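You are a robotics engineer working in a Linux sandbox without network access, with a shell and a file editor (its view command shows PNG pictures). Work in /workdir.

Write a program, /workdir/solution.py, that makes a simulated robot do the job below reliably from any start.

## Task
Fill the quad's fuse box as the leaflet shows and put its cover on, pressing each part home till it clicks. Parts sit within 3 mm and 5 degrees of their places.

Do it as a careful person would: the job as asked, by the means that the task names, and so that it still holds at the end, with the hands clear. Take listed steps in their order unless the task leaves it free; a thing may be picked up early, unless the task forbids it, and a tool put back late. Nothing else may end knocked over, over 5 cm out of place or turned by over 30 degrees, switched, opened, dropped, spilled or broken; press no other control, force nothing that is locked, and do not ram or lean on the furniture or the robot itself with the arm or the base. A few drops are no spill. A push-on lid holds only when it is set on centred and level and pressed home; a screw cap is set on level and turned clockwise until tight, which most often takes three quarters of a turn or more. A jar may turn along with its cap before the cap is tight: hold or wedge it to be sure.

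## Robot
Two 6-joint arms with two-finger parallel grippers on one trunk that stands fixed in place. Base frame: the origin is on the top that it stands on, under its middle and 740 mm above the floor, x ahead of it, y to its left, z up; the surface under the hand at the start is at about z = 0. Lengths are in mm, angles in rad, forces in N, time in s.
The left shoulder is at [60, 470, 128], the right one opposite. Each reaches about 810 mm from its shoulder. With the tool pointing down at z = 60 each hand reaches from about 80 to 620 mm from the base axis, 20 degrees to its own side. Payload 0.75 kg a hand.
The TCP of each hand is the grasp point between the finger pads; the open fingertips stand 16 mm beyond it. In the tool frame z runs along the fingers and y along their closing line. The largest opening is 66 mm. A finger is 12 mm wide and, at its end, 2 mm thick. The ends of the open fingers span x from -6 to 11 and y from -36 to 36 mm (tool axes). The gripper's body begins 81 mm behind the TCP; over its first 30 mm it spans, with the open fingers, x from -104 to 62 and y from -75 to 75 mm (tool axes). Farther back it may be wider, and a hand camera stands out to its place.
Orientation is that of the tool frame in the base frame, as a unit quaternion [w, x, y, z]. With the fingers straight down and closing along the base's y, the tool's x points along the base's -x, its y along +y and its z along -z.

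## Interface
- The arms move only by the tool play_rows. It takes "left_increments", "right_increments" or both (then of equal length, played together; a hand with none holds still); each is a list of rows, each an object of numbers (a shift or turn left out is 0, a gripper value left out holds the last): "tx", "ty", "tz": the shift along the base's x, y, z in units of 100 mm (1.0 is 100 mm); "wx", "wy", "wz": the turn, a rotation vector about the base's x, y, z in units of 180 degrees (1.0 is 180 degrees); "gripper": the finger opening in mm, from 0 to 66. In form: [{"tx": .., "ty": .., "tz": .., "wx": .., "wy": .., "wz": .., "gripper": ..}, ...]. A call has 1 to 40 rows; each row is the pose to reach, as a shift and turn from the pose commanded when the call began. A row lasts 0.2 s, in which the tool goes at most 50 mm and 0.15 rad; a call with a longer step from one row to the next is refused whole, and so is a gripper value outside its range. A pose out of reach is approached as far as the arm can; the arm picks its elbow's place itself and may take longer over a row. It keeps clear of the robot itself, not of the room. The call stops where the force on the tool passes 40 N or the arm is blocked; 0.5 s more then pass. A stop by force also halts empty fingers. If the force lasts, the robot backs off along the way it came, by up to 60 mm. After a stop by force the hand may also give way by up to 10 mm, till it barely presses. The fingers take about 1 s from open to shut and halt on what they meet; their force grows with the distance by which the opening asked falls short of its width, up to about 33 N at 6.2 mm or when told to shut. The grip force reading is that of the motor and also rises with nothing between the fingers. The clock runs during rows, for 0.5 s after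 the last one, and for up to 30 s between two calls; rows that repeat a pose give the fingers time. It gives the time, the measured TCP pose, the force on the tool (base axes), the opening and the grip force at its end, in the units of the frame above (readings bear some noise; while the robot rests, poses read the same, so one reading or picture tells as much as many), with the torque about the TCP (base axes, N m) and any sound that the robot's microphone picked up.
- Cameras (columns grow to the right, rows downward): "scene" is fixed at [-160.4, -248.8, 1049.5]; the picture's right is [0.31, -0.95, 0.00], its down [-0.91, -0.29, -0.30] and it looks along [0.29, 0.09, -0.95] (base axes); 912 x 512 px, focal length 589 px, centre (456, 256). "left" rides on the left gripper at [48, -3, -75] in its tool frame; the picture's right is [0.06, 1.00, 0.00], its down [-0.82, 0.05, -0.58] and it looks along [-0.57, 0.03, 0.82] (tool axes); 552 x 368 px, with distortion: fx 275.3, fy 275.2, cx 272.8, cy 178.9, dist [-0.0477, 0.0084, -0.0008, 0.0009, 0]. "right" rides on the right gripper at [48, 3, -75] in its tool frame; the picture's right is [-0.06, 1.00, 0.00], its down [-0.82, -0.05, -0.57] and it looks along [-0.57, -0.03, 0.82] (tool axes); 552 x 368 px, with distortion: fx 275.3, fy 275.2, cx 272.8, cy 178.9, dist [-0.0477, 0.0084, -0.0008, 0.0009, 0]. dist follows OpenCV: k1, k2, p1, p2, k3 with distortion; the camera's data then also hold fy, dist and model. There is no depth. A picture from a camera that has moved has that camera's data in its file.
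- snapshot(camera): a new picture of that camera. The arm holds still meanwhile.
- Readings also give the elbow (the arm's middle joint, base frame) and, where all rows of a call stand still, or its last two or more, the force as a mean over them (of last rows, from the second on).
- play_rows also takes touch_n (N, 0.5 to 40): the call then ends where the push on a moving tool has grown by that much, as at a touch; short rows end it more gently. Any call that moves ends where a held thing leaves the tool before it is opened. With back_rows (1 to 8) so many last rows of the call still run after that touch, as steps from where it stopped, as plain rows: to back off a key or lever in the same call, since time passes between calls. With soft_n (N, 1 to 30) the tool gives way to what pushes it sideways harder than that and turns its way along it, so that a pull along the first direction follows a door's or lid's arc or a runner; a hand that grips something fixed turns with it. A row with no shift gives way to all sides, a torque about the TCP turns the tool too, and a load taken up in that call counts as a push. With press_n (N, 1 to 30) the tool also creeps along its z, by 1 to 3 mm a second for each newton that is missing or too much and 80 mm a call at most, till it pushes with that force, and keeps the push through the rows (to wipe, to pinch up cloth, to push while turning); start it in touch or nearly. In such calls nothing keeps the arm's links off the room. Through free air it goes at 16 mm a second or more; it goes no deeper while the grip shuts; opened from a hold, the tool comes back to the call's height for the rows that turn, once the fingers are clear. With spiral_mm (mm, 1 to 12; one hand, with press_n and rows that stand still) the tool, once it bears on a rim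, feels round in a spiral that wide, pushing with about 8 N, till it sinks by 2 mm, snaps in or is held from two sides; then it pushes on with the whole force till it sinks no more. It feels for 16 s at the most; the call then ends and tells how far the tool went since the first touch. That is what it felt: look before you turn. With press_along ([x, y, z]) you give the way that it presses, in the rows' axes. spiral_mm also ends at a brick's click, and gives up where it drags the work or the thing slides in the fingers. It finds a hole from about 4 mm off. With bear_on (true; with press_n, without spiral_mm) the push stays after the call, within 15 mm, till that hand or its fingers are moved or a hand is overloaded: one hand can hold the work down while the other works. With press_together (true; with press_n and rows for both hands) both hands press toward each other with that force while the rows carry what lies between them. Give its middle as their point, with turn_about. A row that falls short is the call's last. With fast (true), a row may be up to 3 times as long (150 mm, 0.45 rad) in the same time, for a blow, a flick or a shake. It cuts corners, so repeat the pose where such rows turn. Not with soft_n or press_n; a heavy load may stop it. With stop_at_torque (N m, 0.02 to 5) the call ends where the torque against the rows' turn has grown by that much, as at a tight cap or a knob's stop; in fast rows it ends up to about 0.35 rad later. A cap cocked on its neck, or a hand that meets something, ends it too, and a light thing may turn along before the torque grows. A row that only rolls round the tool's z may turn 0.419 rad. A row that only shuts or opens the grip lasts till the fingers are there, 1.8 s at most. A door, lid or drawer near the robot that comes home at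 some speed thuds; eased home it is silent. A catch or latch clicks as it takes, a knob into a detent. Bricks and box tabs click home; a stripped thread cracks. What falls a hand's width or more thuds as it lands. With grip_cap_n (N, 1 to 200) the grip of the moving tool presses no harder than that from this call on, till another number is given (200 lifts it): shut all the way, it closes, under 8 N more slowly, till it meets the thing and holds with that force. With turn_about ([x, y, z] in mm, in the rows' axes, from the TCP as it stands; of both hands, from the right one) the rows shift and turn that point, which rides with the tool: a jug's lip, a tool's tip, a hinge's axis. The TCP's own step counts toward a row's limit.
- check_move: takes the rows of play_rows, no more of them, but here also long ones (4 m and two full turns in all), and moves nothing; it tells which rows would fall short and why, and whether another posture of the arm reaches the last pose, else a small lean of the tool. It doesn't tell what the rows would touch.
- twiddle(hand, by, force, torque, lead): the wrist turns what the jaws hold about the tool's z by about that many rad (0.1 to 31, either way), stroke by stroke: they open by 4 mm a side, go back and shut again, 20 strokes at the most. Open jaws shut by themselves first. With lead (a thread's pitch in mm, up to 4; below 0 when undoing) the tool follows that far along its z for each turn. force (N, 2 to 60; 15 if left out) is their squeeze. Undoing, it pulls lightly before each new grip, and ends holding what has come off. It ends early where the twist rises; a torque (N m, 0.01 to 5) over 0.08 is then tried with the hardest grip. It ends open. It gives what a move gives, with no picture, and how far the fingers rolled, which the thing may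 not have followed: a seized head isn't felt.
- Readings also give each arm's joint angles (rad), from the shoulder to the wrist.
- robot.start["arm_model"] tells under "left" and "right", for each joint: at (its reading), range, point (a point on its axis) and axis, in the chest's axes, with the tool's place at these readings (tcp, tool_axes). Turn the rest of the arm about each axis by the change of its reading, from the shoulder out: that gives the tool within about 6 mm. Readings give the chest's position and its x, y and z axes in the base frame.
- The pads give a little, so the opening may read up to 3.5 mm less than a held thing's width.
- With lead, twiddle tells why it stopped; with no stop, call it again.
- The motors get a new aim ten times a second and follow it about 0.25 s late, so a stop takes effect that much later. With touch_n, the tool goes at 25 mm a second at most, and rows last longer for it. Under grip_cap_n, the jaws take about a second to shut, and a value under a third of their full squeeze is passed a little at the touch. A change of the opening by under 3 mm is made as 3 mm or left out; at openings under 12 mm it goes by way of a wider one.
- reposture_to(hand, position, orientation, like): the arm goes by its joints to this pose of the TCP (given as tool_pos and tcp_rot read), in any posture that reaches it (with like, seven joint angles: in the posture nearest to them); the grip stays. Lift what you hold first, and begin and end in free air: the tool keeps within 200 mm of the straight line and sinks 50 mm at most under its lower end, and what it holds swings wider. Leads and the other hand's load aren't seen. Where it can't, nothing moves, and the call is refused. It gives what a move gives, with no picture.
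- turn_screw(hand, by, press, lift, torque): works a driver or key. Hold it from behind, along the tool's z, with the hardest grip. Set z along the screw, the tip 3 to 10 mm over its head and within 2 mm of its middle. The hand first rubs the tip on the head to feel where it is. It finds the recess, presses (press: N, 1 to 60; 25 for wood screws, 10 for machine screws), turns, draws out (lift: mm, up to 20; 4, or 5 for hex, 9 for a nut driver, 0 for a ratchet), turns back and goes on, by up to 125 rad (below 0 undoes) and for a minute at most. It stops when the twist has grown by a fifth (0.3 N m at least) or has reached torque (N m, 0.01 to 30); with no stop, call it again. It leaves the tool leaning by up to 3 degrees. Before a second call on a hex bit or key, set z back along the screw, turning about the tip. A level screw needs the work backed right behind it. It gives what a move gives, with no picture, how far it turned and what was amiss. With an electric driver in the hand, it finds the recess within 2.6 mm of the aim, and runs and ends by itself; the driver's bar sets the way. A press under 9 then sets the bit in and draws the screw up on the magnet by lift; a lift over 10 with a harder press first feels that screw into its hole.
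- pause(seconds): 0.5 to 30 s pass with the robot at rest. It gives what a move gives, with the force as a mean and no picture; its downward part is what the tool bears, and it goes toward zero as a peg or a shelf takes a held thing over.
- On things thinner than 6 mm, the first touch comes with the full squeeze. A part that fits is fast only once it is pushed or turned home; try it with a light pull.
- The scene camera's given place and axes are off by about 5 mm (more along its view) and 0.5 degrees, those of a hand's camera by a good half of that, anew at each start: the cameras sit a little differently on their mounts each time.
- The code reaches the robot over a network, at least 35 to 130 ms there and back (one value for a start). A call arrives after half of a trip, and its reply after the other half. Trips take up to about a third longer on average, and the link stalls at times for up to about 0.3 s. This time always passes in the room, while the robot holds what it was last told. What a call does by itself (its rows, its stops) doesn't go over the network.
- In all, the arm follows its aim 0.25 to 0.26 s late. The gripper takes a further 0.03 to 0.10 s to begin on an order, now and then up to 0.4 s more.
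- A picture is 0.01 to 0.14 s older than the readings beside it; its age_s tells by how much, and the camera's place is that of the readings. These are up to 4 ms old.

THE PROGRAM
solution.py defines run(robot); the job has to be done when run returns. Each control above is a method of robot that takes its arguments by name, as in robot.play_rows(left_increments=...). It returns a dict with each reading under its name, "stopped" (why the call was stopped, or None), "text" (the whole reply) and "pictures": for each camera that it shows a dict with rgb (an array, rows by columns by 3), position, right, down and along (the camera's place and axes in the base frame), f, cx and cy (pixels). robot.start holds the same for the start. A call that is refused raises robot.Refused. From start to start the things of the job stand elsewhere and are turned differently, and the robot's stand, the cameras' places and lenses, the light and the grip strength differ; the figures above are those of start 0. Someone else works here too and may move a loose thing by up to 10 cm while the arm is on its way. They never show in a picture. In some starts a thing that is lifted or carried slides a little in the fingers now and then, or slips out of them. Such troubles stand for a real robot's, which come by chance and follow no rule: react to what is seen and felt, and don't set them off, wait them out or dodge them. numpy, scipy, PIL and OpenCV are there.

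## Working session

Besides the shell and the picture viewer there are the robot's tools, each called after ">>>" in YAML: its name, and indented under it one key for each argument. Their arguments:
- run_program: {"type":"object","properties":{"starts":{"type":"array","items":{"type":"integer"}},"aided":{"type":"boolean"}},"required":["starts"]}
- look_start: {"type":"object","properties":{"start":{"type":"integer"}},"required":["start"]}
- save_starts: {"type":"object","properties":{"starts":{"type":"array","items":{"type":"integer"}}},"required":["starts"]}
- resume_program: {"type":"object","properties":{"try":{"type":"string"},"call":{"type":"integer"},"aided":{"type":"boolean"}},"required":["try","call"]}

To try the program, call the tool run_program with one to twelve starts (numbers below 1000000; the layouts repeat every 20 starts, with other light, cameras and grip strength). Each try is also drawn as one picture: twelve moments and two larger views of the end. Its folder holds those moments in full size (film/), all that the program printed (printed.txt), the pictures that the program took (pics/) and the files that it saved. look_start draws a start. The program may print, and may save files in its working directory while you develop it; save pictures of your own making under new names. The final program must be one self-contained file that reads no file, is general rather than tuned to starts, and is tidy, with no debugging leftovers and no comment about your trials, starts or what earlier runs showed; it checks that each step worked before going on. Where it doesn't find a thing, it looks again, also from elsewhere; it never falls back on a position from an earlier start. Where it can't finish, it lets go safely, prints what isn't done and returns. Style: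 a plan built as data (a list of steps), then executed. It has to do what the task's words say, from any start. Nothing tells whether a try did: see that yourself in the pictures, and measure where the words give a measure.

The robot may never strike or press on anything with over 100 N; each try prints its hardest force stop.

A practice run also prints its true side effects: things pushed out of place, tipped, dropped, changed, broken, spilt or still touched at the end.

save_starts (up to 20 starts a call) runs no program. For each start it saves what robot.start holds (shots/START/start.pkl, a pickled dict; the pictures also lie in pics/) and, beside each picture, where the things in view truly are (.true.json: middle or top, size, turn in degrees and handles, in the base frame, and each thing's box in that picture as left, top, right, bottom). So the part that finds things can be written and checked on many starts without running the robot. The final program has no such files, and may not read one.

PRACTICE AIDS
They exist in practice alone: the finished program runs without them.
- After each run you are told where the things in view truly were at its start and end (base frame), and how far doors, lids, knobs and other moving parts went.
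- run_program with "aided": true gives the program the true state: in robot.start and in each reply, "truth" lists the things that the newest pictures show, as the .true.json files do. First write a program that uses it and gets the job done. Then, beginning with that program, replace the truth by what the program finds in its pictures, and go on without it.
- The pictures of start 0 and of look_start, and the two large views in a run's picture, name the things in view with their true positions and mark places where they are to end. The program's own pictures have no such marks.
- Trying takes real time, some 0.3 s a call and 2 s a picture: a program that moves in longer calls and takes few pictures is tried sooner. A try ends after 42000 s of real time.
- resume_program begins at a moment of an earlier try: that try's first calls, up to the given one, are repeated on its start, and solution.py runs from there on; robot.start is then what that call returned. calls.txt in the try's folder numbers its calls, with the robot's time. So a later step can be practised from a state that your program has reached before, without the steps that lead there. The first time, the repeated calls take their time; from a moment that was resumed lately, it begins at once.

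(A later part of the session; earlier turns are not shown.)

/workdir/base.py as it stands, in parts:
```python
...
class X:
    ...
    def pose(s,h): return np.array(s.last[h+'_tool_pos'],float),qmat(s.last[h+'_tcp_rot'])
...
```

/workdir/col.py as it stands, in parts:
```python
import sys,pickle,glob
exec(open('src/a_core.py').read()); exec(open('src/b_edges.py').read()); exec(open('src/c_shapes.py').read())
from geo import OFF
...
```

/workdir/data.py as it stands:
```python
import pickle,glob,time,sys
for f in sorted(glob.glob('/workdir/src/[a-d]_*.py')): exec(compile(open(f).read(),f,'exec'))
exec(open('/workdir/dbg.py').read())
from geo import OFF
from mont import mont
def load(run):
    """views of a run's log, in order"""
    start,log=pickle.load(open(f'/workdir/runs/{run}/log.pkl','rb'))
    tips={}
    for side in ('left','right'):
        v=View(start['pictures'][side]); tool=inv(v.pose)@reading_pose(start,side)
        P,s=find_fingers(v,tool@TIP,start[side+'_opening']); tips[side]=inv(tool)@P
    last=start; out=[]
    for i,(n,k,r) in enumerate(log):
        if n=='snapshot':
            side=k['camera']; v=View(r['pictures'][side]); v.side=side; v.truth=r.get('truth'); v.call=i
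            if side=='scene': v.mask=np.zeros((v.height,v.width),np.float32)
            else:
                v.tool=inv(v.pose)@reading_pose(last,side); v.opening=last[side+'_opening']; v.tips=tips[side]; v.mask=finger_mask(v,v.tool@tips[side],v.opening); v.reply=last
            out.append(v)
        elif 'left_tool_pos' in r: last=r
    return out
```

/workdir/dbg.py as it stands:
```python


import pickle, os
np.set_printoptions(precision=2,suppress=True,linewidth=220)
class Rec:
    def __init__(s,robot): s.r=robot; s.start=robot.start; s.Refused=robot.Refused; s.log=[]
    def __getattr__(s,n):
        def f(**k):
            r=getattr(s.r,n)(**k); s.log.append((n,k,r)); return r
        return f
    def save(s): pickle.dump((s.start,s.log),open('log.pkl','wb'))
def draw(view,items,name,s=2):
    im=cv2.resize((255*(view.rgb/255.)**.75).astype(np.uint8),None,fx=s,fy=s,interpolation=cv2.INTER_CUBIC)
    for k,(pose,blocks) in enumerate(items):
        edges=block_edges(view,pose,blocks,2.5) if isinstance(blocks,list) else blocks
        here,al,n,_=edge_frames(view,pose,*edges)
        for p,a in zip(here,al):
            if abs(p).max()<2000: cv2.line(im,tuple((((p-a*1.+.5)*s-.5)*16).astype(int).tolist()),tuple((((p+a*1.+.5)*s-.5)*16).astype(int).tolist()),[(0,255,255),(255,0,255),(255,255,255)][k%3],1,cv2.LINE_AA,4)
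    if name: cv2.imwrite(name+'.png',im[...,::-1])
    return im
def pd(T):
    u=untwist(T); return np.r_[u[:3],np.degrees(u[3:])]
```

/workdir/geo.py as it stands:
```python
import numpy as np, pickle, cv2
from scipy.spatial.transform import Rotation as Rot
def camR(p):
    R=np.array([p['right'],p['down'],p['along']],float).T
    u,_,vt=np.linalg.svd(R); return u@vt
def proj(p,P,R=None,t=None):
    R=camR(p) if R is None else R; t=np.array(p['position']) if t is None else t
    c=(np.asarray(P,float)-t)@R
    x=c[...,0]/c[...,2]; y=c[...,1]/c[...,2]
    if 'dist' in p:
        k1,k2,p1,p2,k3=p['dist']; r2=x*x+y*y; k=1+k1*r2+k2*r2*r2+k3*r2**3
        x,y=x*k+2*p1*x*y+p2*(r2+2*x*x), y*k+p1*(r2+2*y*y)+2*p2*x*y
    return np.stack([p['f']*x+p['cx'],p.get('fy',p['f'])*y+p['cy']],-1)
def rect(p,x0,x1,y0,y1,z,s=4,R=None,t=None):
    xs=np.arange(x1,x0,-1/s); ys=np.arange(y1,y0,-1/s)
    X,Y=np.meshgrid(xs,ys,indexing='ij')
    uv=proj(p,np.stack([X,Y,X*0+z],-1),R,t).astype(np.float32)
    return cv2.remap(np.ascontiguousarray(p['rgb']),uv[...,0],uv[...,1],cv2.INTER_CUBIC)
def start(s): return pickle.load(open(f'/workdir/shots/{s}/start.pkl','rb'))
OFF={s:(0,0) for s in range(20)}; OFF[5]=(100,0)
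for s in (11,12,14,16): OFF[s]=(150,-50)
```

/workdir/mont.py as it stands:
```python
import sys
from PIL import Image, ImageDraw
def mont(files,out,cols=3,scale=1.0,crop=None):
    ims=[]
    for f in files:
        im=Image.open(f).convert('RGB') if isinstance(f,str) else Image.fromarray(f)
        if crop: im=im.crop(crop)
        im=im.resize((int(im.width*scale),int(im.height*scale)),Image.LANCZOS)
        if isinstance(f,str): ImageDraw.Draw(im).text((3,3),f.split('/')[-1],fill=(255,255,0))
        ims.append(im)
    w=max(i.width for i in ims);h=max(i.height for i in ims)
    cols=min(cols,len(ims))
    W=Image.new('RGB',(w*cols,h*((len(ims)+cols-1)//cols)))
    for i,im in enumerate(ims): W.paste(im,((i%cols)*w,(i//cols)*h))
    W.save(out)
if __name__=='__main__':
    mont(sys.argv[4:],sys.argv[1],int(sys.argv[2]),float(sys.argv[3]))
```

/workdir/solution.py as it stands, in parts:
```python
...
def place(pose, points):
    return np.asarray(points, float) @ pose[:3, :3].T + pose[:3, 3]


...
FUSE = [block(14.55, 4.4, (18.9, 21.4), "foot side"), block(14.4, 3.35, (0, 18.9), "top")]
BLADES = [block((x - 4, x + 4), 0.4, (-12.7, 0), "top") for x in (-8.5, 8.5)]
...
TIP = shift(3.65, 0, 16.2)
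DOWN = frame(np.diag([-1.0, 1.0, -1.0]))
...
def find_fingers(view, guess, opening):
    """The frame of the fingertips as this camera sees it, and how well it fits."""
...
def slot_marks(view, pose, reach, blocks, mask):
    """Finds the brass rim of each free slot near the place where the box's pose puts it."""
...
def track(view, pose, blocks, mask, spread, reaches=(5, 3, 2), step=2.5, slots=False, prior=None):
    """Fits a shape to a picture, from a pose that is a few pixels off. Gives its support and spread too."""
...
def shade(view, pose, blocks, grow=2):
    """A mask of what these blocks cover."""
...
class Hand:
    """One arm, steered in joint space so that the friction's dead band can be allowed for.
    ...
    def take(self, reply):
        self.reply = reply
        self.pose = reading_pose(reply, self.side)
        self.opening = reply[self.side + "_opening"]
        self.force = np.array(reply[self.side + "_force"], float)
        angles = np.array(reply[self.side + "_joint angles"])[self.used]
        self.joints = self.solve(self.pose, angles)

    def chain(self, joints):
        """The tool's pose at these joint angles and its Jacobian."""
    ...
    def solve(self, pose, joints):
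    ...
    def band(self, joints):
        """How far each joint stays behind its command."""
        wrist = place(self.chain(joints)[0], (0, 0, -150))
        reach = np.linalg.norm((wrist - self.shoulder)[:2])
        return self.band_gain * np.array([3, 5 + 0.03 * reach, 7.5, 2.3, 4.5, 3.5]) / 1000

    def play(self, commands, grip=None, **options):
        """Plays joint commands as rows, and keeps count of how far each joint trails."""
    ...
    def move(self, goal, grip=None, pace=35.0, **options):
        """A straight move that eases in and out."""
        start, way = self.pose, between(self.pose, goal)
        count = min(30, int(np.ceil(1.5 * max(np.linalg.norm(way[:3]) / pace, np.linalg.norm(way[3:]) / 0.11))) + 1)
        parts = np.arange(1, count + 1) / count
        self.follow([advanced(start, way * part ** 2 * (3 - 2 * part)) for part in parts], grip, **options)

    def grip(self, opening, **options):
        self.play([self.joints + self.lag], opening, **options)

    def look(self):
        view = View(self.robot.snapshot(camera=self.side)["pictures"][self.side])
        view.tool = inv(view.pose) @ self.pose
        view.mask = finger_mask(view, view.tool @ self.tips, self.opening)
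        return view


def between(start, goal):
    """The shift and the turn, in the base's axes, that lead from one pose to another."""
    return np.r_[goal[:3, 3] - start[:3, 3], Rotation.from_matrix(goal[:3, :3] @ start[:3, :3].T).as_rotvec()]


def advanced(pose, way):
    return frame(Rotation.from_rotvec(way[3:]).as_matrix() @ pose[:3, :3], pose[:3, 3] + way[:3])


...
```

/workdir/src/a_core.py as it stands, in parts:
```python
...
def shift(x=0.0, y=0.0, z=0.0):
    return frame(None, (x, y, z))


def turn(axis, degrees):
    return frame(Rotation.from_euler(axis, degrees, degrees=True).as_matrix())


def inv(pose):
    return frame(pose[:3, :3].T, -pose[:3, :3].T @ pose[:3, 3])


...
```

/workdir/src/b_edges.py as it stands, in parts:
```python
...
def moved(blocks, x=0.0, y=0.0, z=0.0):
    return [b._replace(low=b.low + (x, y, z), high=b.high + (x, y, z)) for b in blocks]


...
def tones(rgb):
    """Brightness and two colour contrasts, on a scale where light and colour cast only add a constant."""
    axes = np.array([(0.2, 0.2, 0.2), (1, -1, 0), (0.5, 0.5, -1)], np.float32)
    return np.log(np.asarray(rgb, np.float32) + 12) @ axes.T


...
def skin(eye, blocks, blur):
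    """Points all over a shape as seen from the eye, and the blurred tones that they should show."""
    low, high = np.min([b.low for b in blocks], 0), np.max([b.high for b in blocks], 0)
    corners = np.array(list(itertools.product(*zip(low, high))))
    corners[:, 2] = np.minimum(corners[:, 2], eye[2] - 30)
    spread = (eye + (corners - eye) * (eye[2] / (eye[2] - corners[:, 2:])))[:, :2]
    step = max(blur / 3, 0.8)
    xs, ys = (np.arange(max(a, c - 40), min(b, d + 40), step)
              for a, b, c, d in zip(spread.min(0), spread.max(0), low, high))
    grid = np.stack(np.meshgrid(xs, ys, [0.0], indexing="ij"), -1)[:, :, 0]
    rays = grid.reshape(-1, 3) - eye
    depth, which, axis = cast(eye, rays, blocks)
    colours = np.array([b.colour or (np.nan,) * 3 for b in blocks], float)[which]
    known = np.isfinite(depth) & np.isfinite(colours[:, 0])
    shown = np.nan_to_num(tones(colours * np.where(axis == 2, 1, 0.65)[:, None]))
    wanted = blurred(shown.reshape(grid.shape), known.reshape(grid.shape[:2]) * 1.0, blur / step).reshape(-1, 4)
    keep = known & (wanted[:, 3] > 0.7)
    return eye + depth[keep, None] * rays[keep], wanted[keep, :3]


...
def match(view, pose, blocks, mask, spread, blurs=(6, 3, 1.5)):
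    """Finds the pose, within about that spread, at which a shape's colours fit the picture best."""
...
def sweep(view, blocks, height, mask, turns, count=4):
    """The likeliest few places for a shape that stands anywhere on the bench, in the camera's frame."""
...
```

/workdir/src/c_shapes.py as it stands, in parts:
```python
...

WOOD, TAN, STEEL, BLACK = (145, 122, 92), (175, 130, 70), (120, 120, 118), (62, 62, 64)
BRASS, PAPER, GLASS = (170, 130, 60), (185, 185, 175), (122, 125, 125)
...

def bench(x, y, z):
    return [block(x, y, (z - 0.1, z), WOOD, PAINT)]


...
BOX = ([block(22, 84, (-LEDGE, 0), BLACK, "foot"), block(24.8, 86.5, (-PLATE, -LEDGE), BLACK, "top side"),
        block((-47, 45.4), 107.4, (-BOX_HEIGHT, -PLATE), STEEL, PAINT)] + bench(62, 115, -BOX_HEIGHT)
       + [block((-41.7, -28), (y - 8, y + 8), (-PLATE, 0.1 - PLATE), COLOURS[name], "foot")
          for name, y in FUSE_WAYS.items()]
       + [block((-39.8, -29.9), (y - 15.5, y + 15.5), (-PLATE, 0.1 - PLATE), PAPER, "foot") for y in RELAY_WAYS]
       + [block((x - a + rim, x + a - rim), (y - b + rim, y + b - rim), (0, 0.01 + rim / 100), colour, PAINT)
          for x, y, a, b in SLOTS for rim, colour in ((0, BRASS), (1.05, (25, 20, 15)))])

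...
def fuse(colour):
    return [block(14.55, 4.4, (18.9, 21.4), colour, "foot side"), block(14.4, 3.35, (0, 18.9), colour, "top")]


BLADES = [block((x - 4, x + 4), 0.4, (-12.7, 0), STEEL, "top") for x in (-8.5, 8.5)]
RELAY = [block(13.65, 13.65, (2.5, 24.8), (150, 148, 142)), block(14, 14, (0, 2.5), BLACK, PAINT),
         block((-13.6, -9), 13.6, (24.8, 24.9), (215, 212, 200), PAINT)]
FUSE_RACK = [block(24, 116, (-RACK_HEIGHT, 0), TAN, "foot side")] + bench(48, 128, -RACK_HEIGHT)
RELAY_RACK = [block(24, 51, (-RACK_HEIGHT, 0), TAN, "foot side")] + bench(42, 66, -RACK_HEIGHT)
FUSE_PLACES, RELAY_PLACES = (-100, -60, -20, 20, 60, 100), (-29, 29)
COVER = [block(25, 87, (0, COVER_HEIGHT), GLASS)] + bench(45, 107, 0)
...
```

View /workdir/v/a.png

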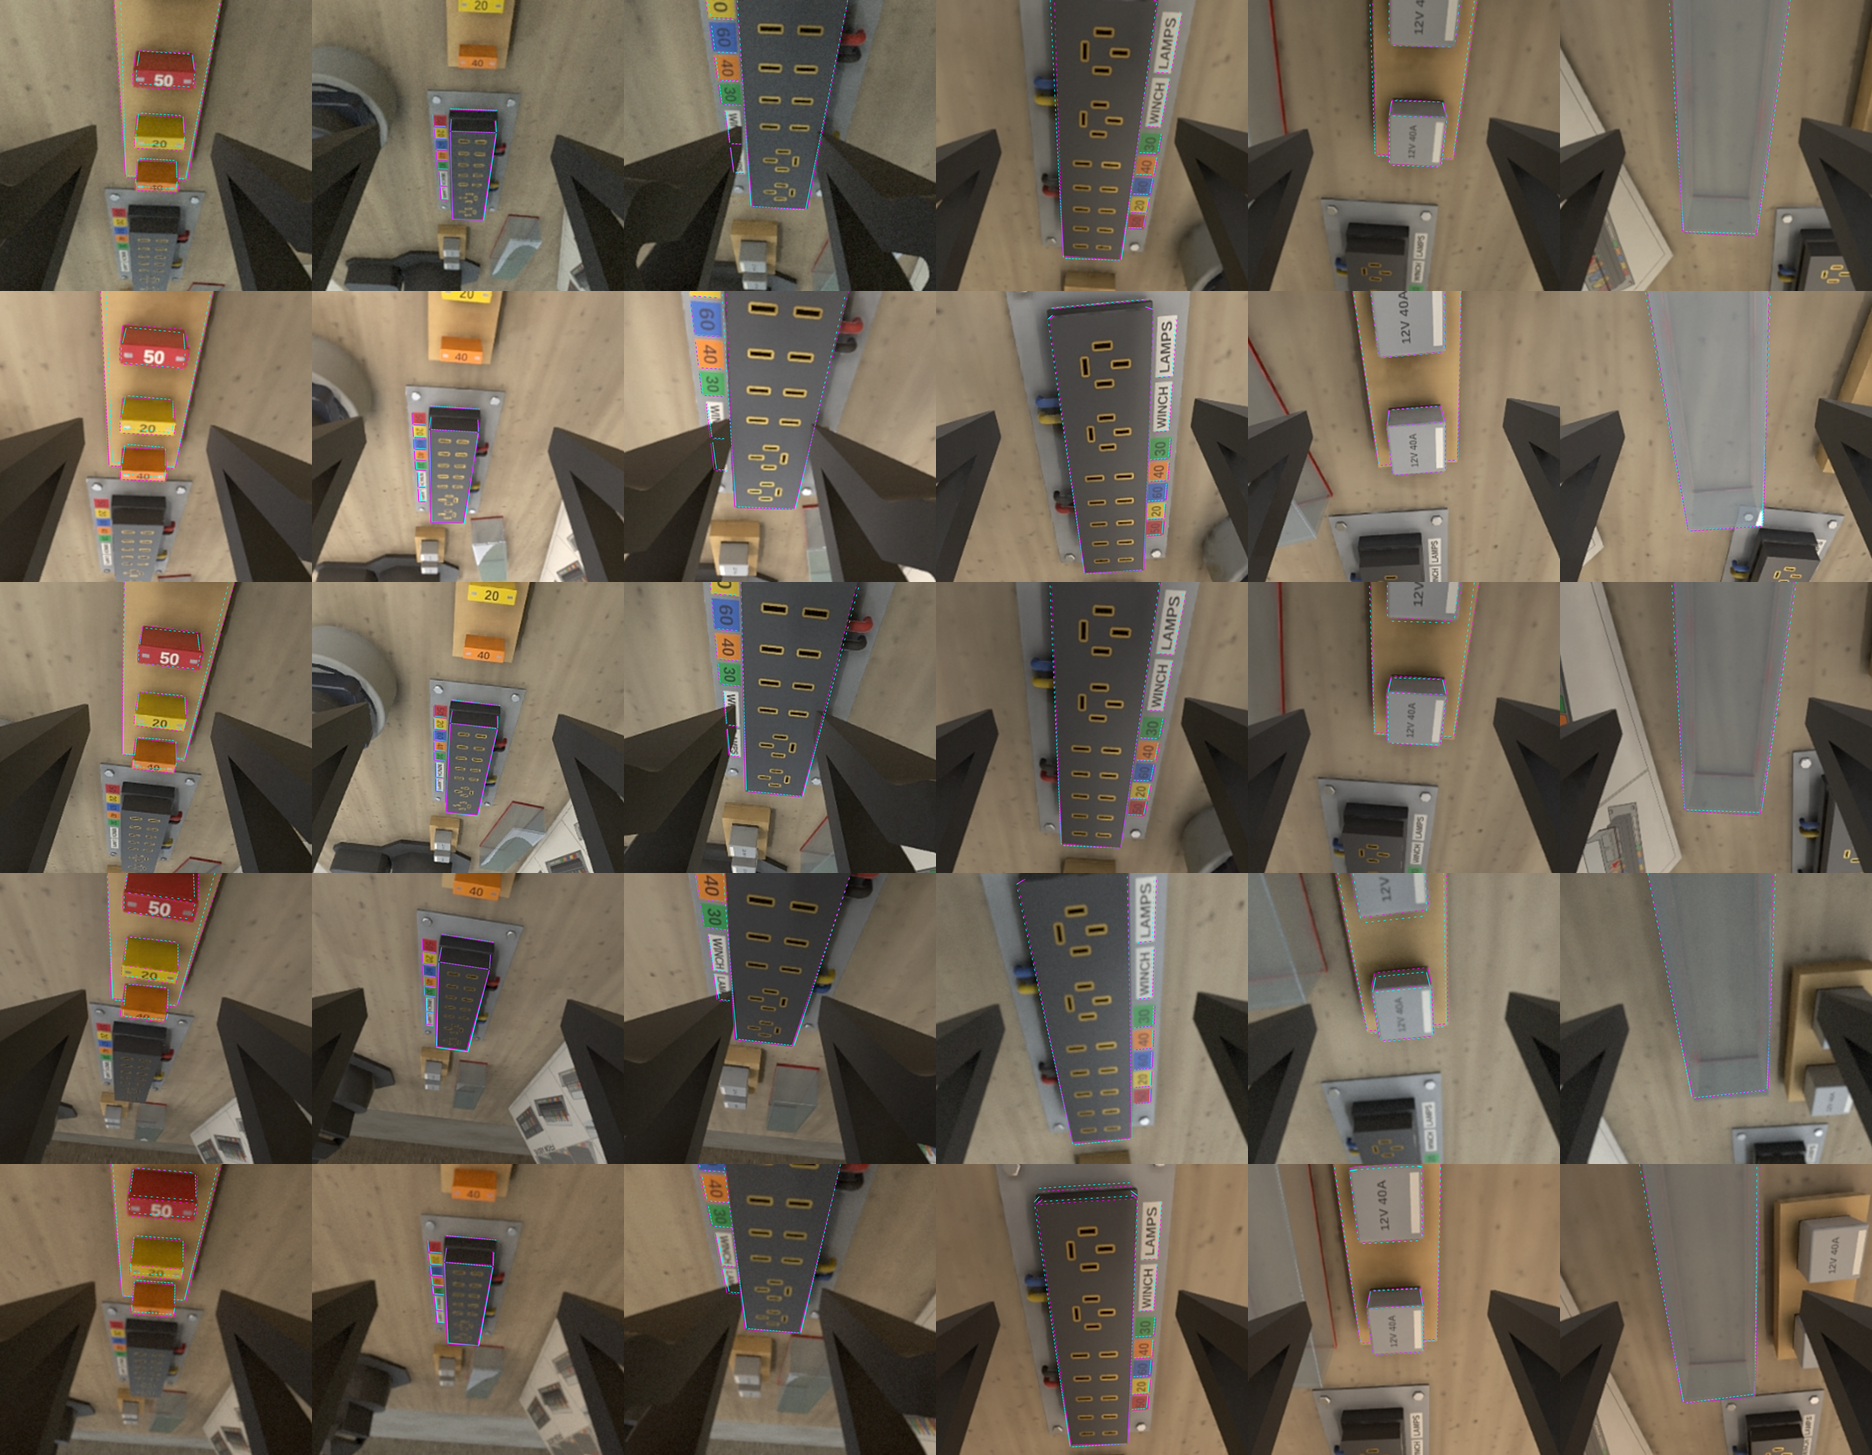

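```bash
cd /workdir && python3 - <<'EOF'
s=open('src/c_shapes.py').read()
a=s.index("WOOD, TAN"); b=s.index("def bench")
s=s[:a]+'''WOOD, TAN, STEEL, BLACK = (145, 122, 92), (168, 125, 72), (120, 115, 106), (66, 63, 61)
BRASS, PAPER, GLASS = (150, 122, 68), (215, 205, 190), (127, 123, 115)
COLOURS = {"red": (184, 60, 57), "yellow": (232, 190, 60), "blue": (77, 105, 173),
           "orange": (245, 135, 65), "green": (78, 157, 85), "white": (240, 228, 205)}


'''+s[b:]
s=s.replace("(25, 20, 15)","(45, 35, 20)").replace("(150, 148, 142)","(151, 149, 150)").replace("(215, 212, 200)","PAPER")
open('src/c_shapes.py','w').write(s)
s=open('src/b_edges.py').read()
s=s.replace("    shown = np.nan_to_num(tones(colours * np.where(axis == 2, 1, 0.65)[:, None]))\n",
"    shown = np.nan_to_num(tones(np.where(axis[:, None] == 2, colours, 0.68 * np.maximum(colours - (15, 22, 32), 0))))\n")
open('src/b_edges.py','w').write(s)
EOF
cat > t2.py <<'EOF'
from data import *
FR=FUSE_RACK+sum([moved(fuse(None),y=p) for p in FUSE_PLACES],[])
RR=RELAY_RACK+sum([moved(RELAY,y=p) for p in RELAY_PLACES],[])
for s in map(int,sys.argv[1:]):
    V=load(f'006_start{s}'); o=np.r_[OFF[s],0]
    cov=[t for v in V for t in v.truth if t['name']=='clear fuse cover'][0]
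    C=shift(*cov['centre'][:2],0)@turn('z',cov['yaw']+90)
    for name,shape,W,views,turns in (('rack',FR,shift(*(o+[128,160,19])),(0,1,7),range(-90,90,10)),('box',BOX,shift(*(o+[128,-100,33])),(0,2,8),range(-180,180,12)),('relay',RR,shift(*(o+[103,-310,19])),(0,2,8),range(-180,180,15)),('cover',COVER,C,(0,2,8),range(-90,90,10))):
        line=f'{s:2d} {name:5s}'
        for i in views:
            v=V[i]; t=time.time()
            R=[match(v,P,shape,v.mask,[6,6,3,.03,.03,.08],(5,2.5)) for P in sweep(v,shape,W[2,3],v.mask,turns)]
            R.sort(key=lambda r:-r[1]); E=[np.linalg.norm((v.pose@P)[:2,3]-W[:2,3]) for P,_ in R]
            good=[r[1] for r,e in zip(R,E) if e<35]; bad=[r[1] for r,e in zip(R,E) if e>=35]
            line+=f' | v{i} {"ok " if E[0]<35 else "BAD"} e{E[0]:4.0f} y{pd(inv(W)@v.pose@R[0][0])[5]:5.0f} good {max(good+[0]):.2f} bad {max(bad+[0]):.2f} {time.time()-t:.0f}s'
        print(line,flush=True)
EOF
(OMP_NUM_THREADS=1 python3 t2.py 1 2 3 4 > /tmp/a.txt &  OMP_NUM_THREADS=1 python3 t2.py 5 9 14 16 > /tmp/b.txt; wait); cat /tmp/a.txt /tmp/b.txt
```

```text
 1 rack  | v0 BAD e  59 y    0 good 0.37 bad 0.53 2s | v1 ok  e  32 y   -6 good 0.54 bad 0.34 2s | v7 BAD e 640 y   -0 good 0.00 bad 0.59 2s
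 1 box   | v0 BAD e 545 y   70 good 0.00 bad 0.39 4s | v2 ok  e  15 y   -4 good 0.83 bad 0.58 3s | v8 ok  e  19 y    3 good 0.60 bad 0.00 3s
 1 relay | v0 ok  e  22 y    1 good 0.81 bad 0.46 2s | v2 BAD e  80 y   32 good 0.00 bad 0.61 1s | v8 ok  e  19 y    1 good 0.82 bad 0.46 1s
 1 cover | v0 ok  e  19 y   -0 good 0.82 bad 0.29 2s | v2 ok  e  34 y   -6 good 0.79 bad 0.78 1s | v8 ok  e  18 y    4 good 0.86 bad 0.37 1s
 2 rack  | v0 ok  e  13 y   -1 good 0.74 bad 0.55 2s | v1 ok  e  18 y    2 good 0.67 bad 0.37 2s | v7 BAD e 562 y   -3 good 0.00 bad 0.49 2s
 2 box   | v0 ok  e  12 y    0 good 0.92 bad 0.53 4s | v2 ok  e  18 y    3 good 0.85 bad 0.54 3s | v8 ok  e   5 y   -2 good 0.73 bad 0.62 3s
 2 relay | v0 ok  e  12 y   -0 good 0.77 bad 0.48 2s | v2 BAD e 507 y   20 good 0.00 bad 0.69 1s | v8 ok  e  19 y   -4 good 0.83 bad 0.53 1s
 2 cover | v0 ok  e  12 y   -0 good 0.86 bad 0.47 2s | v2 ok  e  34 y    3 good 0.87 bad 0.83 1s | v8 ok  e  16 y   -3 good 0.93 bad 0.77 1s
 3 rack  | v0 BAD e 590 y    1 good 0.00 bad 0.45 2s | v1 ok  e  11 y    3 good 0.65 bad 0.47 2s | v7 BAD e 565 y    2 good 0.00 bad 0.33 2s
 3 box   | v0 ok  e  10 y    0 good 0.72 bad 0.54 4s | v2 ok  e  16 y    3 good 0.84 bad 0.53 3s | v8 ok  e   6 y   -1 good 0.66 bad 0.60 3s
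 3 relay | v0 BAD e 264 y  105 good 0.00 bad 0.31 2s | v2 BAD e 521 y -168 good 0.00 bad 0.47 1s | v8 ok  e   4 y  178 good 0.83 bad 0.53 1s
 3 cover | v0 BAD e 266 y   21 good 0.00 bad 0.64 2s | v2 ok  e  24 y    4 good 0.83 bad 0.78 1s | v8 ok  e   5 y   -2 good 0.81 bad 0.69 1s
 4 rack  | v0 ok  e  13 y   -0 good 0.79 bad 0.50 2s | v1 ok  e  28 y   -3 good 0.70 bad 0.54 2s | v7 BAD e 364 y   -9 good 0.00 bad 0.38 2s
 4 box   | v0 ok  e  11 y   -0 good 0.92 bad 0.47 4s | v2 ok  e  27 y   -3 good 0.80 bad 0.55 3s | v8 ok  e   7 y    2 good 0.74 bad 0.58 3s
 4 relay | v0 ok  e  11 y   -0 good 0.74 bad 0.52 2s | v2 BAD e  83 y -124 good 0.00 bad 0.64 1s | v8 ok  e   7 y    0 good 0.84 bad 0.44 1s
 4 cover | v0 ok  e   9 y   -1 good 0.86 bad 0.56 2s | v2 ok  e  34 y   -3 good 0.83 bad 0.82 1s | v8 ok  e  13 y    3 good 0.89 bad 0.81 1s
 5 rack  | v0 ok  e   4 y    2 good 0.75 bad 0.47 2s | v1 ok  e  13 y   -2 good 0.69 bad 0.59 2s | v7 BAD e 607 y  -10 good 0.00 bad 0.57 2s
 5 box   | v0 ok  e   6 y    0 good 0.91 bad 0.58 4s | v2 ok  e  15 y   -2 good 0.86 bad 0.64 3s | v8 BAD e  38 y   -2 good 0.00 bad 0.86 3s
 5 relay | v0 ok  e  11 y   -0 good 0.87 bad 0.65 2s | v2 BAD e  64 y  -80 good 0.00 bad 0.55 1s | v8 ok  e  31 y   -2 good 0.82 bad 0.00 1s
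 5 cover | v0 ok  e  22 y   -2 good 0.67 bad 0.49 2s | v2 ok  e  27 y   -4 good 0.79 bad 0.79 1s | v8 ok  e  16 y    6 good 0.65 bad 0.29 1s
 9 rack  | v0 ok  e  14 y    0 good 0.77 bad 0.59 2s | v1 ok  e  17 y    0 good 0.62 bad 0.29 2s | v7 BAD e 578 y  -16 good 0.00 bad 0.59 2s
 9 box   | v0 ok  e  13 y    1 good 0.92 bad 0.51 4s | v2 ok  e  16 y    1 good 0.83 bad 0.64 3s | v8 ok  e  32 y    1 good 0.62 bad 0.61 3s
 9 relay | v0 ok  e  12 y    1 good 0.84 bad 0.43 2s | v2 BAD e 376 y  -13 good 0.00 bad 0.46 1s | v8 ok  e  34 y    0 good 0.76 bad 0.46 1s
 9 cover | v0 ok  e  16 y    0 good 0.80 bad 0.47 2s | v2 ok  e  15 y    0 good 0.79 bad 0.65 1s | v8 BAD e  38 y   -1 good 0.76 bad 0.82 1s
14 rack  | v0 ok  e  10 y   -0 good 0.76 bad 0.36 2s | v1 ok  e   3 y   -2 good 0.73 bad 0.62 2s | v7 BAD e 544 y   -2 good 0.00 bad 0.38 2s
14 box   | v0 BAD e 352 y    1 good 0.00 bad 0.53 4s | v2 ok  e   2 y   -2 good 0.91 bad 0.49 3s | v8 ok  e  13 y    1 good 0.91 bad 0.61 3s
14 relay | v0 ok  e  11 y  180 good 0.80 bad 0.43 2s | v2 ok  e  32 y   76 good 0.58 bad 0.57 1s | v8 ok  e  16 y    3 good 0.76 bad 0.57 1s
14 cover | v0 ok  e  14 y   -1 good 0.77 bad 0.67 2s | v2 ok  e  10 y   -4 good 0.73 bad 0.34 1s | v8 BAD e 523 y    2 good 0.00 bad 0.38 1s
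16 rack  | v0 ok  e   7 y    1 good 0.76 bad 0.43 2s | v1 ok  e  15 y    1 good 0.74 bad 0.67 2s | v7 BAD e 553 y    1 good 0.00 bad 0.64 2s
16 box   | v0 ok  e   5 y    0 good 0.92 bad 0.54 4s | v2 ok  e  13 y    2 good 0.91 bad 0.54 3s | v8 ok  e   7 y   -0 good 0.89 bad 0.48 3s
16 relay | v0 ok  e   5 y    0 good 0.87 bad 0.64 2s | v2 BAD e  53 y  106 good 0.44 bad 0.64 1s | v8 ok  e  10 y    2 good 0.79 bad 0.57 1s
16 cover | v0 BAD e 262 y   14 good 0.58 bad 0.60 2s | v2 ok  e  26 y   -0 good 0.76 bad 0.46 1s | v8 ok  e  14 y    1 good 0.75 bad 0.33 1s
```

```bash
cd /workdir && cat > p6.py <<'EOF'
def settle(h,goal,tol=.4,n=6,tag=''):
    for i in range(n):
        h.move(goal); e=between(goal,h.pose)
        if np.linalg.norm(e[:2])<tol and abs(e[2])<1.2: break
def run(robot):
    robot=Rec(robot)
    try: job(robot)
    finally: robot.save()
def job(robot):
    t={t['name']:t['centre'] for t in robot.start['truth']}
    o=np.array(t['blue maxi fuse'])-[128,260,23]
    L,R=Hand(robot,'left'),Hand(robot,'right')
    v=L.look(); P,s=find_fingers(v,v.tool@TIP,L.opening); L.tips=inv(v.tool)@P
    R.move(shift(250,-400,290)@DOWN)
    lean=15 if o[0]<50 else 30
    G=shift(0,0,8)@turn('x',-lean)@turn('z',-90)@DOWN
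    rack=shift(*(o+[128,160,19])); box=shift(*(o+[128,-100,33]))
    order=['orange','yellow','red','white','green','blue']
    shape=FUSE_RACK+sum([moved(fuse(COLOURS[c]),y=p) for c,p in zip(order,FUSE_PLACES)],[])
    y,way=-20,17; FUSE=fuse(COLOURS['red'])
    L.move(rack@shift(0,y,70)@G@inv(L.tips),44)
    for z in (45,20,0):
        settle(L,rack@shift(0,y,z)@G@inv(L.tips),1 if z else .5,tag='rack')
        v=L.look(); P=inv(v.pose)@rack
        if z==45: P,_=match(v,P,shape,v.mask,[10,10,10,.05,.05,.05])
        P,s,sd=track(v,P,shape,v.mask,[5,5,5,.05,.05,.05]); rack=v.pose@P
    L.grip(0)
    v=L.look(); H=inv(v.pose)@rack@shift(0,y,0); H,s,sd=track(v,H,FUSE,None,[2,2,2,.05,.01,.01]); held=inv(v.tool)@H
    for z in (15,60):
        L.move(rack@shift(0,y,z)@inv(held),pace=15)
    L.move(box@shift(0,way,55)@inv(held))
    def see(tag,coarse=False,blades=True):
        nonlocal box,held
        sh=FUSE+BLADES*blades
        v=L.look(); H,s,sd=track(v,v.tool@held,sh,None,[2,2,2,.05,.01,.01],step=2); held=inv(v.tool)@H
        m=np.maximum(v.mask,shade(v,H,FUSE+BLADES)); P=inv(v.pose)@box
        if coarse: P,_=match(v,P,BOX,m,[10,10,10,.05,.05,.05])
        P,s2,sd=track(v,P,BOX,m,[5,5,5,.05,.05,.05],step=4,slots=True); Q=shift(0,-way,0)@inv(P)@H
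        print(tag,'held',pd(G@inv(L.tips)@held),round(s,2),round(s2,2),len(slot_marks(v,P,2,BOX,m)[0])//2,'ang',pd(Q)[3:],'tip',place(Q,(0,0,-12.7)),L.force); box=v.pose@P
        draw(v,[(P,BOX),(H,sh)],f'd_{tag}')
    see('a',True)
    settle(L,box@shift(0,way,25)@inv(held),1); see('b')
    for n,(dx,dy) in enumerate(((0,0),(0,1.2),(0,-1.2),(0,2),(0,-2),(0,3),(1.2,0),(2,0),(-2,0),(3,0))):
        print('--',dx,dy)
        settle(L,box@shift(dx,way+dy,20)@inv(held),1); see(f'{n}_b')
        settle(L,box@shift(dx,way+dy,15)@inv(held),.4,8); see(f'{n}_c'); f0=L.force; out=[]
        for i in range(7):
            c=L.joints+L.lag
            if i==0: L.move(box@shift(dx,way+dy,13)@inv(held))
            else: L.play([L.solve(advanced(L.chain(c)[0],np.r_[-2*box[:3,2],0,0,0]),c)]*3)
            Q=shift(0,-way,0)@inv(box)@L.pose@held; out.append(f"{place(Q,(0,0,-12.7)).round(1)}{L.force[2]:.0f}N{L.reply.get('heard','')}")
            if Q[2,3]<8 or L.force[2]>10: break
        print('   ',*out)
        see(f'{n}_p',blades=False)
        L.lag=np.clip(L.lag,-3*L.band(L.joints),3*L.band(L.joints)); L.move(advanced(L.pose,np.r_[0,0,14,0,0,0]))
    settle(L,box@shift(0,way,20)@inv(held),1); see('sb')
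    settle(L,box@shift(1.5,way+2.5,14.5)@inv(held),.6,8); see('sc')
    L.take(robot.play_rows(left_increments=[{}]*5,press_n=18,spiral_mm=4,press_along=(-box[:3,2]).tolist())); print(L.reply['text']); see('sp',blades=False)
    L.lag=np.zeros(6); L.grip(44); L.move(advanced(L.pose,np.r_[0,0,60,0,0,0])); L.look()
EOF
cat src/[a-d]_*.py dbg.py p6.py > solution.py
```

```text
(no output)
```

>>> run_program:
  starts: [12,2]
  aided: true

```text
start 12: the program ran to its end; ended at 210 s after 219 calls; force stops 0; side effects: none; picture: runs/007_start12/film.png
truly, at the start (base frame, mm): yellow maxi fuse middle [278.0, 50.0, 23.0], turned -90.0 degrees; green maxi fuse middle [278.0, 170.0, 23.0], turned -90.0 degrees; orange maxi fuse middle [278.0, 10.0, 23.0], turned -90.0 degrees; red maxi fuse middle [278.0, 90.0, 23.0], turned -90.0 degrees; blue maxi fuse middle [278.0, 210.0, 23.0], turned -90.0 degrees; cube relay middle [253.0, -331.0, 26.0], turned -90.0 degrees; cube relay middle [253.0, -389.0, 26.0], turned -90.0 degrees; clear fuse cover middle [330.0, -445.0, 23.0], turned -93.0 degrees; white maxi fuse middle [278.0, 130.0, 23.0], turned -90.0 degrees; fuse box leaflet middle [531.0, -395.0, 133.0], turned -83.0 degrees
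truly, at the end (base frame, mm): yellow maxi fuse middle [278.0, 50.0, 23.0], turned -90.0 degrees; green maxi fuse middle [278.0, 170.0, 23.0], turned -90.0 degrees; orange maxi fuse middle [278.0, 10.0, 23.0], turned -90.0 degrees; red maxi fuse middle [279.0, -133.0, 37.0], turned -89.0 degrees; blue maxi fuse middle [278.0, 210.0, 23.0], turned -90.0 degrees; cube relay middle [253.0, -331.0, 26.0], turned -90.0 degrees; cube relay middle [253.0, -389.0, 26.0], turned -90.0 degrees; clear fuse cover middle [330.0, -445.0, 23.0], turned -93.0 degrees; white maxi fuse middle [278.0, 130.0, 23.0], turned -90.0 degrees; fuse box leaflet middle [531.0, -395.0, 133.0], turned -83.0 degrees
1.1 -0.3]0N [ 3.5 -1.7 -0.1]0N
7_p held [ 0.94 -0.77 -2.49  0.7   0.44 -0.72] 0.92 1.0 2 ang [-1.7  -0.9  -0.04] tip [ 4.05 -1.23 -0.14] [ 2.3 -4.2  0. ]
-- -2 0
8_b held [ 0.97 -1.27 -2.49  1.48  0.48 -0.51] 0.91 0.98 4 ang [ 0.81 -0.06  0.  ] tip [-2.26 -0.84  5.82] [-2.7  5.7  0.4]
8_c held [ 0.93 -0.88 -2.27  1.11  0.64 -0.59] 0.96 0.97 2 ang [-0.33  0.01  0.15] tip [-0.97  1.31  2.31] [-0.5  2.4  0.3]
    [-2.4  1.2  0.6]0N [-3.8  0.6 -0.5]1N [-3.6 -0.2 -0.4]1N [-3.4 -1.2 -0.7]4N [-2.8 -2.4 -0.5]5N [-2.7 -3.  -0.5]8N [-2.9 -3.7 -0.4]10N
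8_p held [ 1.05 -0.89 -2.18  0.51  0.2  -0.47] 0.89 0.99 2 ang [-1.62 -0.35  0.2 ] tip [-2.28 -3.9  -0.25] [ 1.4  0.2 10. ]
-- 3 0
9_b held [ 1.01 -0.52 -2.23  0.92  0.74 -0.62] 0.95 0.94 4 ang [ 0.69  0.68 -0.2 ] tip [2.7  0.8  7.26] [-2.1  5.6 -1. ]
9_c held [ 0.8  -0.83 -1.99  0.84  0.62 -0.69] 0.93 0.99 2 ang [-0.03 -0.02 -0.39] tip [2.97 0.34 2.61] [ 3.4 -6.6 -0.1]
    [2.7 0.2 0.2]6N [ 2.5 -1.3  0.1]8N [ 2.5 -1.3  0.1]8N [ 2.5 -1.7  0.1]12N
9_p held [ 0.91 -0.57 -1.75  0.55  0.4  -0.53] 0.89 1.0 3 ang [-0.8  -0.74  0.64] tip [ 3.13 -1.44 -0.13] [ 0.4 -0.3 12.2]
sb held [ 0.82 -0.62 -2.23  1.15  0.59 -0.65] 0.94 0.96 4 ang [0.71 0.34 0.04] tip [-0.94  0.62  7.24] [-0.6 -1.6  1.1]
sc held [ 1.01 -0.8  -2.18  0.94  0.6  -0.77] 0.95 1.0 4 ang [-0.5   0.17  0.06] tip [1.29 2.47 1.59] [ 3.2 -6.8 -0.6]
t: 207.1
left_tool_pos: [272.5, -129.5, 56.8]
left_tcp_rot: [0.223, 0.674, 0.674, -0.202]
left_force: [-1.0, 0.2, 1.9]
left_mean force: [0.11, -1.61, 7.58]
left_torque: [-0.12, -0.05, 0.01]
left_opening: 28.2
left_grasp_force: 33.3
left_joint angles: [1.168, 0.719, 0.0, 1.171, 0.316, 0.695, -0.59]
left_elbow: [155.0, 246.9, 315.0]
right_tool_pos: [246.3, -402.7, 293.0]
right_tcp_rot: [0.002, 0.001, 1.0, 0.004]
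right_force: [0.5, 0.3, 0.2]
right_mean force: [0.02, -0.04, 0.02]
right_torque: [-0.02, -0.03, -0.02]
right_opening: 66.0
right_grasp_force: 0.0
right_joint angles: [0.342, -0.508, 0.0, 1.831, 0.005, 1.813, 0.344]
right_elbow: [-27.8, -501.1, 419.0]
left joints allow a turn about the tool's z of: [2.443, -3.665]
the left tool went since the first touch: [-1.7, 0.5, -13.7]
chest position: [0.1, 0.0, 128.1]
chest axes: [[1.0, 0.0, 0.0], [0.0, 1.0, 0.0], [0.0, 0.0, 1.0]]
stopped in row 5 (left hand): it sank and bears again, or is held from two sides; the commanded pose is now the measured one
sp held [ 0.87 -0.97 -1.12  0.68  0.76 -0.61] 0.97 0.55 4 ang [-3.67  1.72  0.87] tip [ -0.95   1.1  -10.31] [-1.   0.2  1.9]

start 2: the program ran to its end; ended at 215 s after 219 calls; force stops 0; side effects: none; picture: runs/007_start2/film.png
truly, at the start (base frame, mm): yellow maxi fuse middle [128.0, 100.0, 23.0], turned -90.0 degrees; green maxi fuse middle [128.0, 220.0, 23.0], turned -90.0 degrees; orange maxi fuse middle [128.0, 60.0, 23.0], turned -90.0 degrees; red maxi fuse middle [128.0, 140.0, 23.0], turned -90.0 degrees; blue maxi fuse middle [128.0, 260.0, 23.0], turned -90.0 degrees; cube relay middle [103.0, -281.0, 26.0], turned -90.0 degrees; cube relay middle [103.0, -339.0, 26.0], turned -90.0 degrees; clear fuse cover middle [212.0, -307.0, 23.0], turned -95.0 degrees; fuse box leaflet middle [412.0, -336.0, 133.0], turned -76.0 degrees; white maxi fuse middle [128.0, 180.0, 23.0], turned -90.0 degrees; flashlight middle [438.0, 485.0, 22.0], turned -35.0 degrees
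truly, at the end (base frame, mm): yellow maxi fuse middle [128.0, 100.0, 23.0], turned -90.0 degrees; green maxi fuse middle [128.0, 220.0, 23.0], turned -90.0 degrees; orange maxi fuse middle [128.0, 60.0, 23.0], turned -90.0 degrees; red maxi fuse middle [127.0, -83.0, 37.0], turned -90.0 degrees; blue maxi fuse middle [128.0, 260.0, 23.0], turned -90.0 degrees; cube relay middle [103.0, -281.0, 26.0], turned -90.0 degrees; cube relay middle [103.0, -339.0, 26.0], turned -90.0 degrees; clear fuse cover middle [212.0, -307.0, 23.0], turned -95.0 degrees; fuse box leaflet middle [412.0, -336.0, 133.0], turned -76.0 degrees; white maxi fuse middle [128.0, 180.0, 23.0], turned -90.0 degrees
2 -0.4]
    [ 2.3 -1.   1. ]1N [ 2.4 -1.6  0.6]9N [ 2.4 -2.3  0.4]12N
7_p held [-0.22 -1.82  1.44 -1.1  -0.89  0.04] 0.98 0.97 8 ang [-0.88 -0.12  0.12] tip [ 2.52 -2.61  0.29] [ 0.9 -0.1 11.7]
-- -2 0
8_b held [-0.21 -1.    1.64 -1.04 -0.91  0.16] 0.86 0.95 9 ang [0.01 0.15 0.29] tip [-2.   -0.02  7.52] [ 1.5 -7.4 -0.5]
8_c held [-0.2  -1.46  1.62 -0.94 -0.83 -0.03] 0.9 0.96 9 ang [-0.01  0.07 -0.17] tip [-2.17 -0.13  3.35] [ 0.8 -6.5 -0.5]
    [-1.6  0.4 -0.4]2N [-0.7  0.7 -3.4]2N [-0.7  0.3 -4. ]2N [-1.   0.3 -6. ]2N
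8_p held [-0.38 -1.54  1.86 -1.24 -0.55 -0.05] 0.9 0.99 11 ang [-0.43  0.1   0.21] tip [-1.03  0.45 -5.8 ] [ 2.1 -3.3  2. ]
-- 3 0
9_b held [-0.2  -2.5   2.15 -1.82 -0.65 -0.4 ] 0.82 0.94 8 ang [-1.   -0.25 -0.32] tip [ 2.74 -4.38 10.5 ] [ 1.  -5.1 -0.1]
9_c held [-0.22 -1.54  1.57 -1.69 -0.71  0.07] 0.88 0.97 9 ang [0.15 0.08 0.53] tip [2.85 1.08 1.54] [-0.6  2.5  1. ]
    [1.8 0.1 0.3]0N [ 2.6 -1.5  0.3]2N [ 2.7 -2.8  0.5]6N [ 3.1 -3.7  0.4]10N [ 3.2 -4.8  0.5]12N
9_p held [-0.04 -1.99  1.61 -1.95 -1.16  0.04] 0.95 0.97 9 ang [-1.33 -0.27 -0.05] tip [ 3.65 -5.07  0.16] [-0.5 -1.3 11.8]
sb held [-0.33 -1.98  1.24 -1.51 -0.8   0.03] 0.83 0.96 9 ang [ 0.67  0.42 -0.  ] tip [-0.66  0.11  5.95] [ 0.6 -0.8  1.9]
sc held [-0.3  -1.56  1.69 -1.85 -0.82  0.15] 0.92 0.96 9 ang [-0.1   0.1   0.16] tip [1.19 3.48 3.13] [ 1.1 -7.2 -0.5]
t: 211.5
left_tool_pos: [129.6, -75.7, 52.2]
left_tcp_rot: [0.103, 0.69, 0.71, -0.099]
left_force: [0.2, -0.4, 3.6]
left_mean force: [0.52, -2.46, 7.64]
left_torque: [0.22, 0.06, -0.08]
left_opening: 28.1
left_grasp_force: 32.9
left_joint angles: [1.433, 0.571, 0.0, 1.356, 0.037, 0.929, -0.127]
left_elbow: [89.0, 259.9, 348.1]
right_tool_pos: [247.5, -403.0, 294.3]
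right_tcp_rot: [0.001, 0.001, 1.0, 0.004]
right_force: [0.1, 0.1, -0.2]
right_mean force: [0.01, 0.0, -0.05]
right_torque: [-0.03, -0.01, 0.01]
right_opening: 66.0
right_grasp_force: 0.0
right_joint angles: [0.337, -0.503, 0.0, 1.822, 0.007, 1.819, 0.339]
right_elbow: [-27.1, -500.0, 419.9]
left joints allow a turn about the tool's z of: [2.793, -3.142]
the left tool went since the first touch: [-3.7, 1.0, -13.2]
chest position: [0.2, -0.0, 128.0]
chest axes: [[1.0, 0.0, 0.0], [0.0, 1.0, 0.0], [0.0, 0.0, 1.0]]
stopped in row 5 (left hand): it sank and bears again, or is held from two sides; the commanded pose is now the measured one
sp held [-0.51 -2.31  3.   -4.96 -0.47  0.22] 0.95 0.97 12 ang [-7.7  -0.58  0.13] tip [ -0.75  -0.79 -11.58] [ 0.2 -0.4  3.6]
```

```bash
cd /workdir && for s in 12 2; do grep -E '^(--|    \[|[0-9]_c)' runs/007_start$s/printed.txt | sed -E 's/held.*ang/ang/' | awk '/^--/{printf "\n%s ",$0;next} /_c/{sub(/.*tip/,"tip"); sub(/\] \[.*/,"]"); printf "%s",$0;next} {gsub(/ +/," "); printf "%s",$0}'; done;  python3 mont.py v/a.png 3 0.55 runs/007_start12/d_sc.png runs/007_start12/d_sp.png $(ls runs/007_start12/pics/*left.png | tail -1)  runs/007_start2/d_sc.png runs/007_start2/d_sp.png $(ls runs/007_start2/pics/*left.png | tail -1); tail -5 runs/007_start2/calls.txt
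```

```text
-- 0 0 tip [ 0.59 -3.46  3.52] [-0.3 0.1 0.8]0N [-0.6 -0.6 -0.3]1N [-0.5 -0.7 -0.7]2N [-0.4 -0.7 -1.2]3N [ 0. -0.9 -3.1]2N [ 0.2 -1. -4.5]1N [ 0.3 -1.1 -6.4]3N
-- 0 1.2 tip [-0.11  2.1  -0.35] [0.2 1.3 0.7]-1N [0.5 1.1 0.1]0N [ 0.6 0.2 -0.2]2N [ 0.8 -0.2 -2.2]2N [ 0.5 -0.9 -3.8]1N [ 0.5 -0.6 -5.8]1N
-- 0 -1.2 tip [ 0.57 -1.11  2.88] [-0.6 -0.4 -1.5]1N [-0.7 -0.3 -2.5]2N [-1. -0.5 -3.9]2N [-1. -0.4 -5.5]2N
-- 0 2 tip [-0.21  2.11  2.68] [-0.5 2.8 -0.1]2N [-0.7 2.7 -0.3]7N [-0.2 1.9 -0.3]6N [-0.3 1. -0.3]9N [-0.5 0.2 -0.5]10N
-- 0 -2 tip [ 0.56 -1.98  2.41] [-1.2 -0.8 -2. ]2N [-1.2 -0.6 -3.5]2N [-1.4 -1. -7. ]3N
-- 0 3 tip [0.12 3.41 1.35] [0. 2.6 0.4]-1N [-0. 2.4 0.4]-2N [-0.1 1.7 0.2]1N [-0.3 1.7 0.3]-0N [-0.1 1.2 0.2]2N [-0.1 1.2 0.2]3N [-0.2 0.8 0.5]2N
-- 1.2 0 tip [ 1.66 -0.01  2.44] [ 0.5 -0.1 0.8]-0N [ 0.4 -0.4 0.6]-1N [ 0.5 -0.8 0.1]-0N [ 0.5 -1.1 0.3]0N [ 0.2 -1.2 -1. ]-1N [-0. -0.5 -2.9]0N [-0.2 -0.9 -3.1]-0N
-- 2 0 tip [ 1.78 -0.26  2.28] [ 1.8 -0.2 0.7]-1N [ 2.2 -0.1 0.5]-1N [ 2.6 -0.6 1. ]0N [ 2.6 -0.3 -0. ]-1N [ 2.6 -0.8 -0.3]1N [ 3. -1.1 -0.3]0N [ 3.5 -1.7 -0.1]0N
-- -2 0 tip [-0.97  1.31  2.31] [-2.4 1.2 0.6]0N [-3.8 0.6 -0.5]1N [-3.6 -0.2 -0.4]1N [-3.4 -1.2 -0.7]4N [-2.8 -2.4 -0.5]5N [-2.7 -3. -0.5]8N [-2.9 -3.7 -0.4]10N
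-- 3 0 tip [2.97 0.34 2.61] [2.7 0.2 0.2]6N [ 2.5 -1.3 0.1]8N [ 2.5 -1.3 0.1]8N [ 2.5 -1.7 0.1]12N
-- 0 0 tip [-0.67  0.03  2.82] [-0.5 -0.9 0.7]0N [-0.5 -0.9 0.2]0N [-0.1 -0.3 -2.1]0N [ 0.2 -0.6 -2. ]0N [ 0.2 -0. -3.6]0N [ 0.2 -0.6 -4.5]0N [ 0.3 -1. -4.6]1N
-- 0 1.2 tip [-0.02  1.92  0.71] [-0.1 2.4 1. ]-1N [0.1 0.5 1.6]-0N [ 0.2 0.6 -0.1]-0N [ 0.2 0.7 -1.5]-1N [-0.1 0.4 -1.6]0N [-0.2 -0. -2.5]1N [-0.5 0.2 -3.6]1N
-- 0 -1.2 tip [ 1.02 -1.47  3.15] [ 0.9 -1.9 0.6]1N [ 0.9 -2.6 0.6]10N
-- 0 2 tip [0.02 2.88 3.04] [0.1 1.5 0.2]4N [0.2 1.5 0.2]7N [0.2 0.8 0.2]13N
-- 0 -2 tip [ 0.19 -1.5   2.14] [ 0.2 -2.2 0.6]2N [ 0.2 -2.6 0.7]0N [ 0. -3.2 0.6]1N [-0.1 -3.2 0.6]2N [-0.1 -3.2 0.6]2N [ 0.1 -4. 0.7]4N [ 0.3 -4.5 0.7]6N
-- 0 3 tip [-0.03  1.37  3.2 ] [0.5 1.8 1.2]-0N [0.6 2. 0. ]1N [0.7 1.7 0.1]1N [ 0.9 1.4 -0. ]2N [0.7 1.4 0. ]2N [0.9 1.2 0. ]4N [ 0.9 0.5 -0.2]0N
-- 1.2 0 tip [1.15 0.06 1.32] [ 0. -0.8 1.7]0N [ 0. -1.2 2. ]0N [ 0.1 -1.5 1.4]0N [ 0.1 -2.1 1.5]0N [ 0.4 -2.6 0.1]2N [ 0.3 -2.6 0.1]2N [ 0.5 -3. 0.2]4N
-- 2 0 tip [2.06 0.65 1.45] [ 2.3 -1. 1. ]1N [ 2.4 -1.6 0.6]9N [ 2.4 -2.3 0.4]12N
-- -2 0 tip [-2.17 -0.13  3.35] [-1.6 0.4 -0.4]2N [-0.7 0.7 -3.4]2N [-0.7 0.3 -4. ]2N [-1. 0.3 -6. ]2N
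-- 3 0 tip [2.85 1.08 1.54] [1.8 0.1 0.3]0N [ 2.6 -1.5 0.3]2N [ 2.7 -2.8 0.5]6N [ 3.1 -3.7 0.4]10N [ 3.2 -4.8 0.5]12N215 211.5 s play_rows
216 211.6 s snapshot
217 213.2 s play_rows
218 214.7 s play_rows
219 214.8 s snapshot
```

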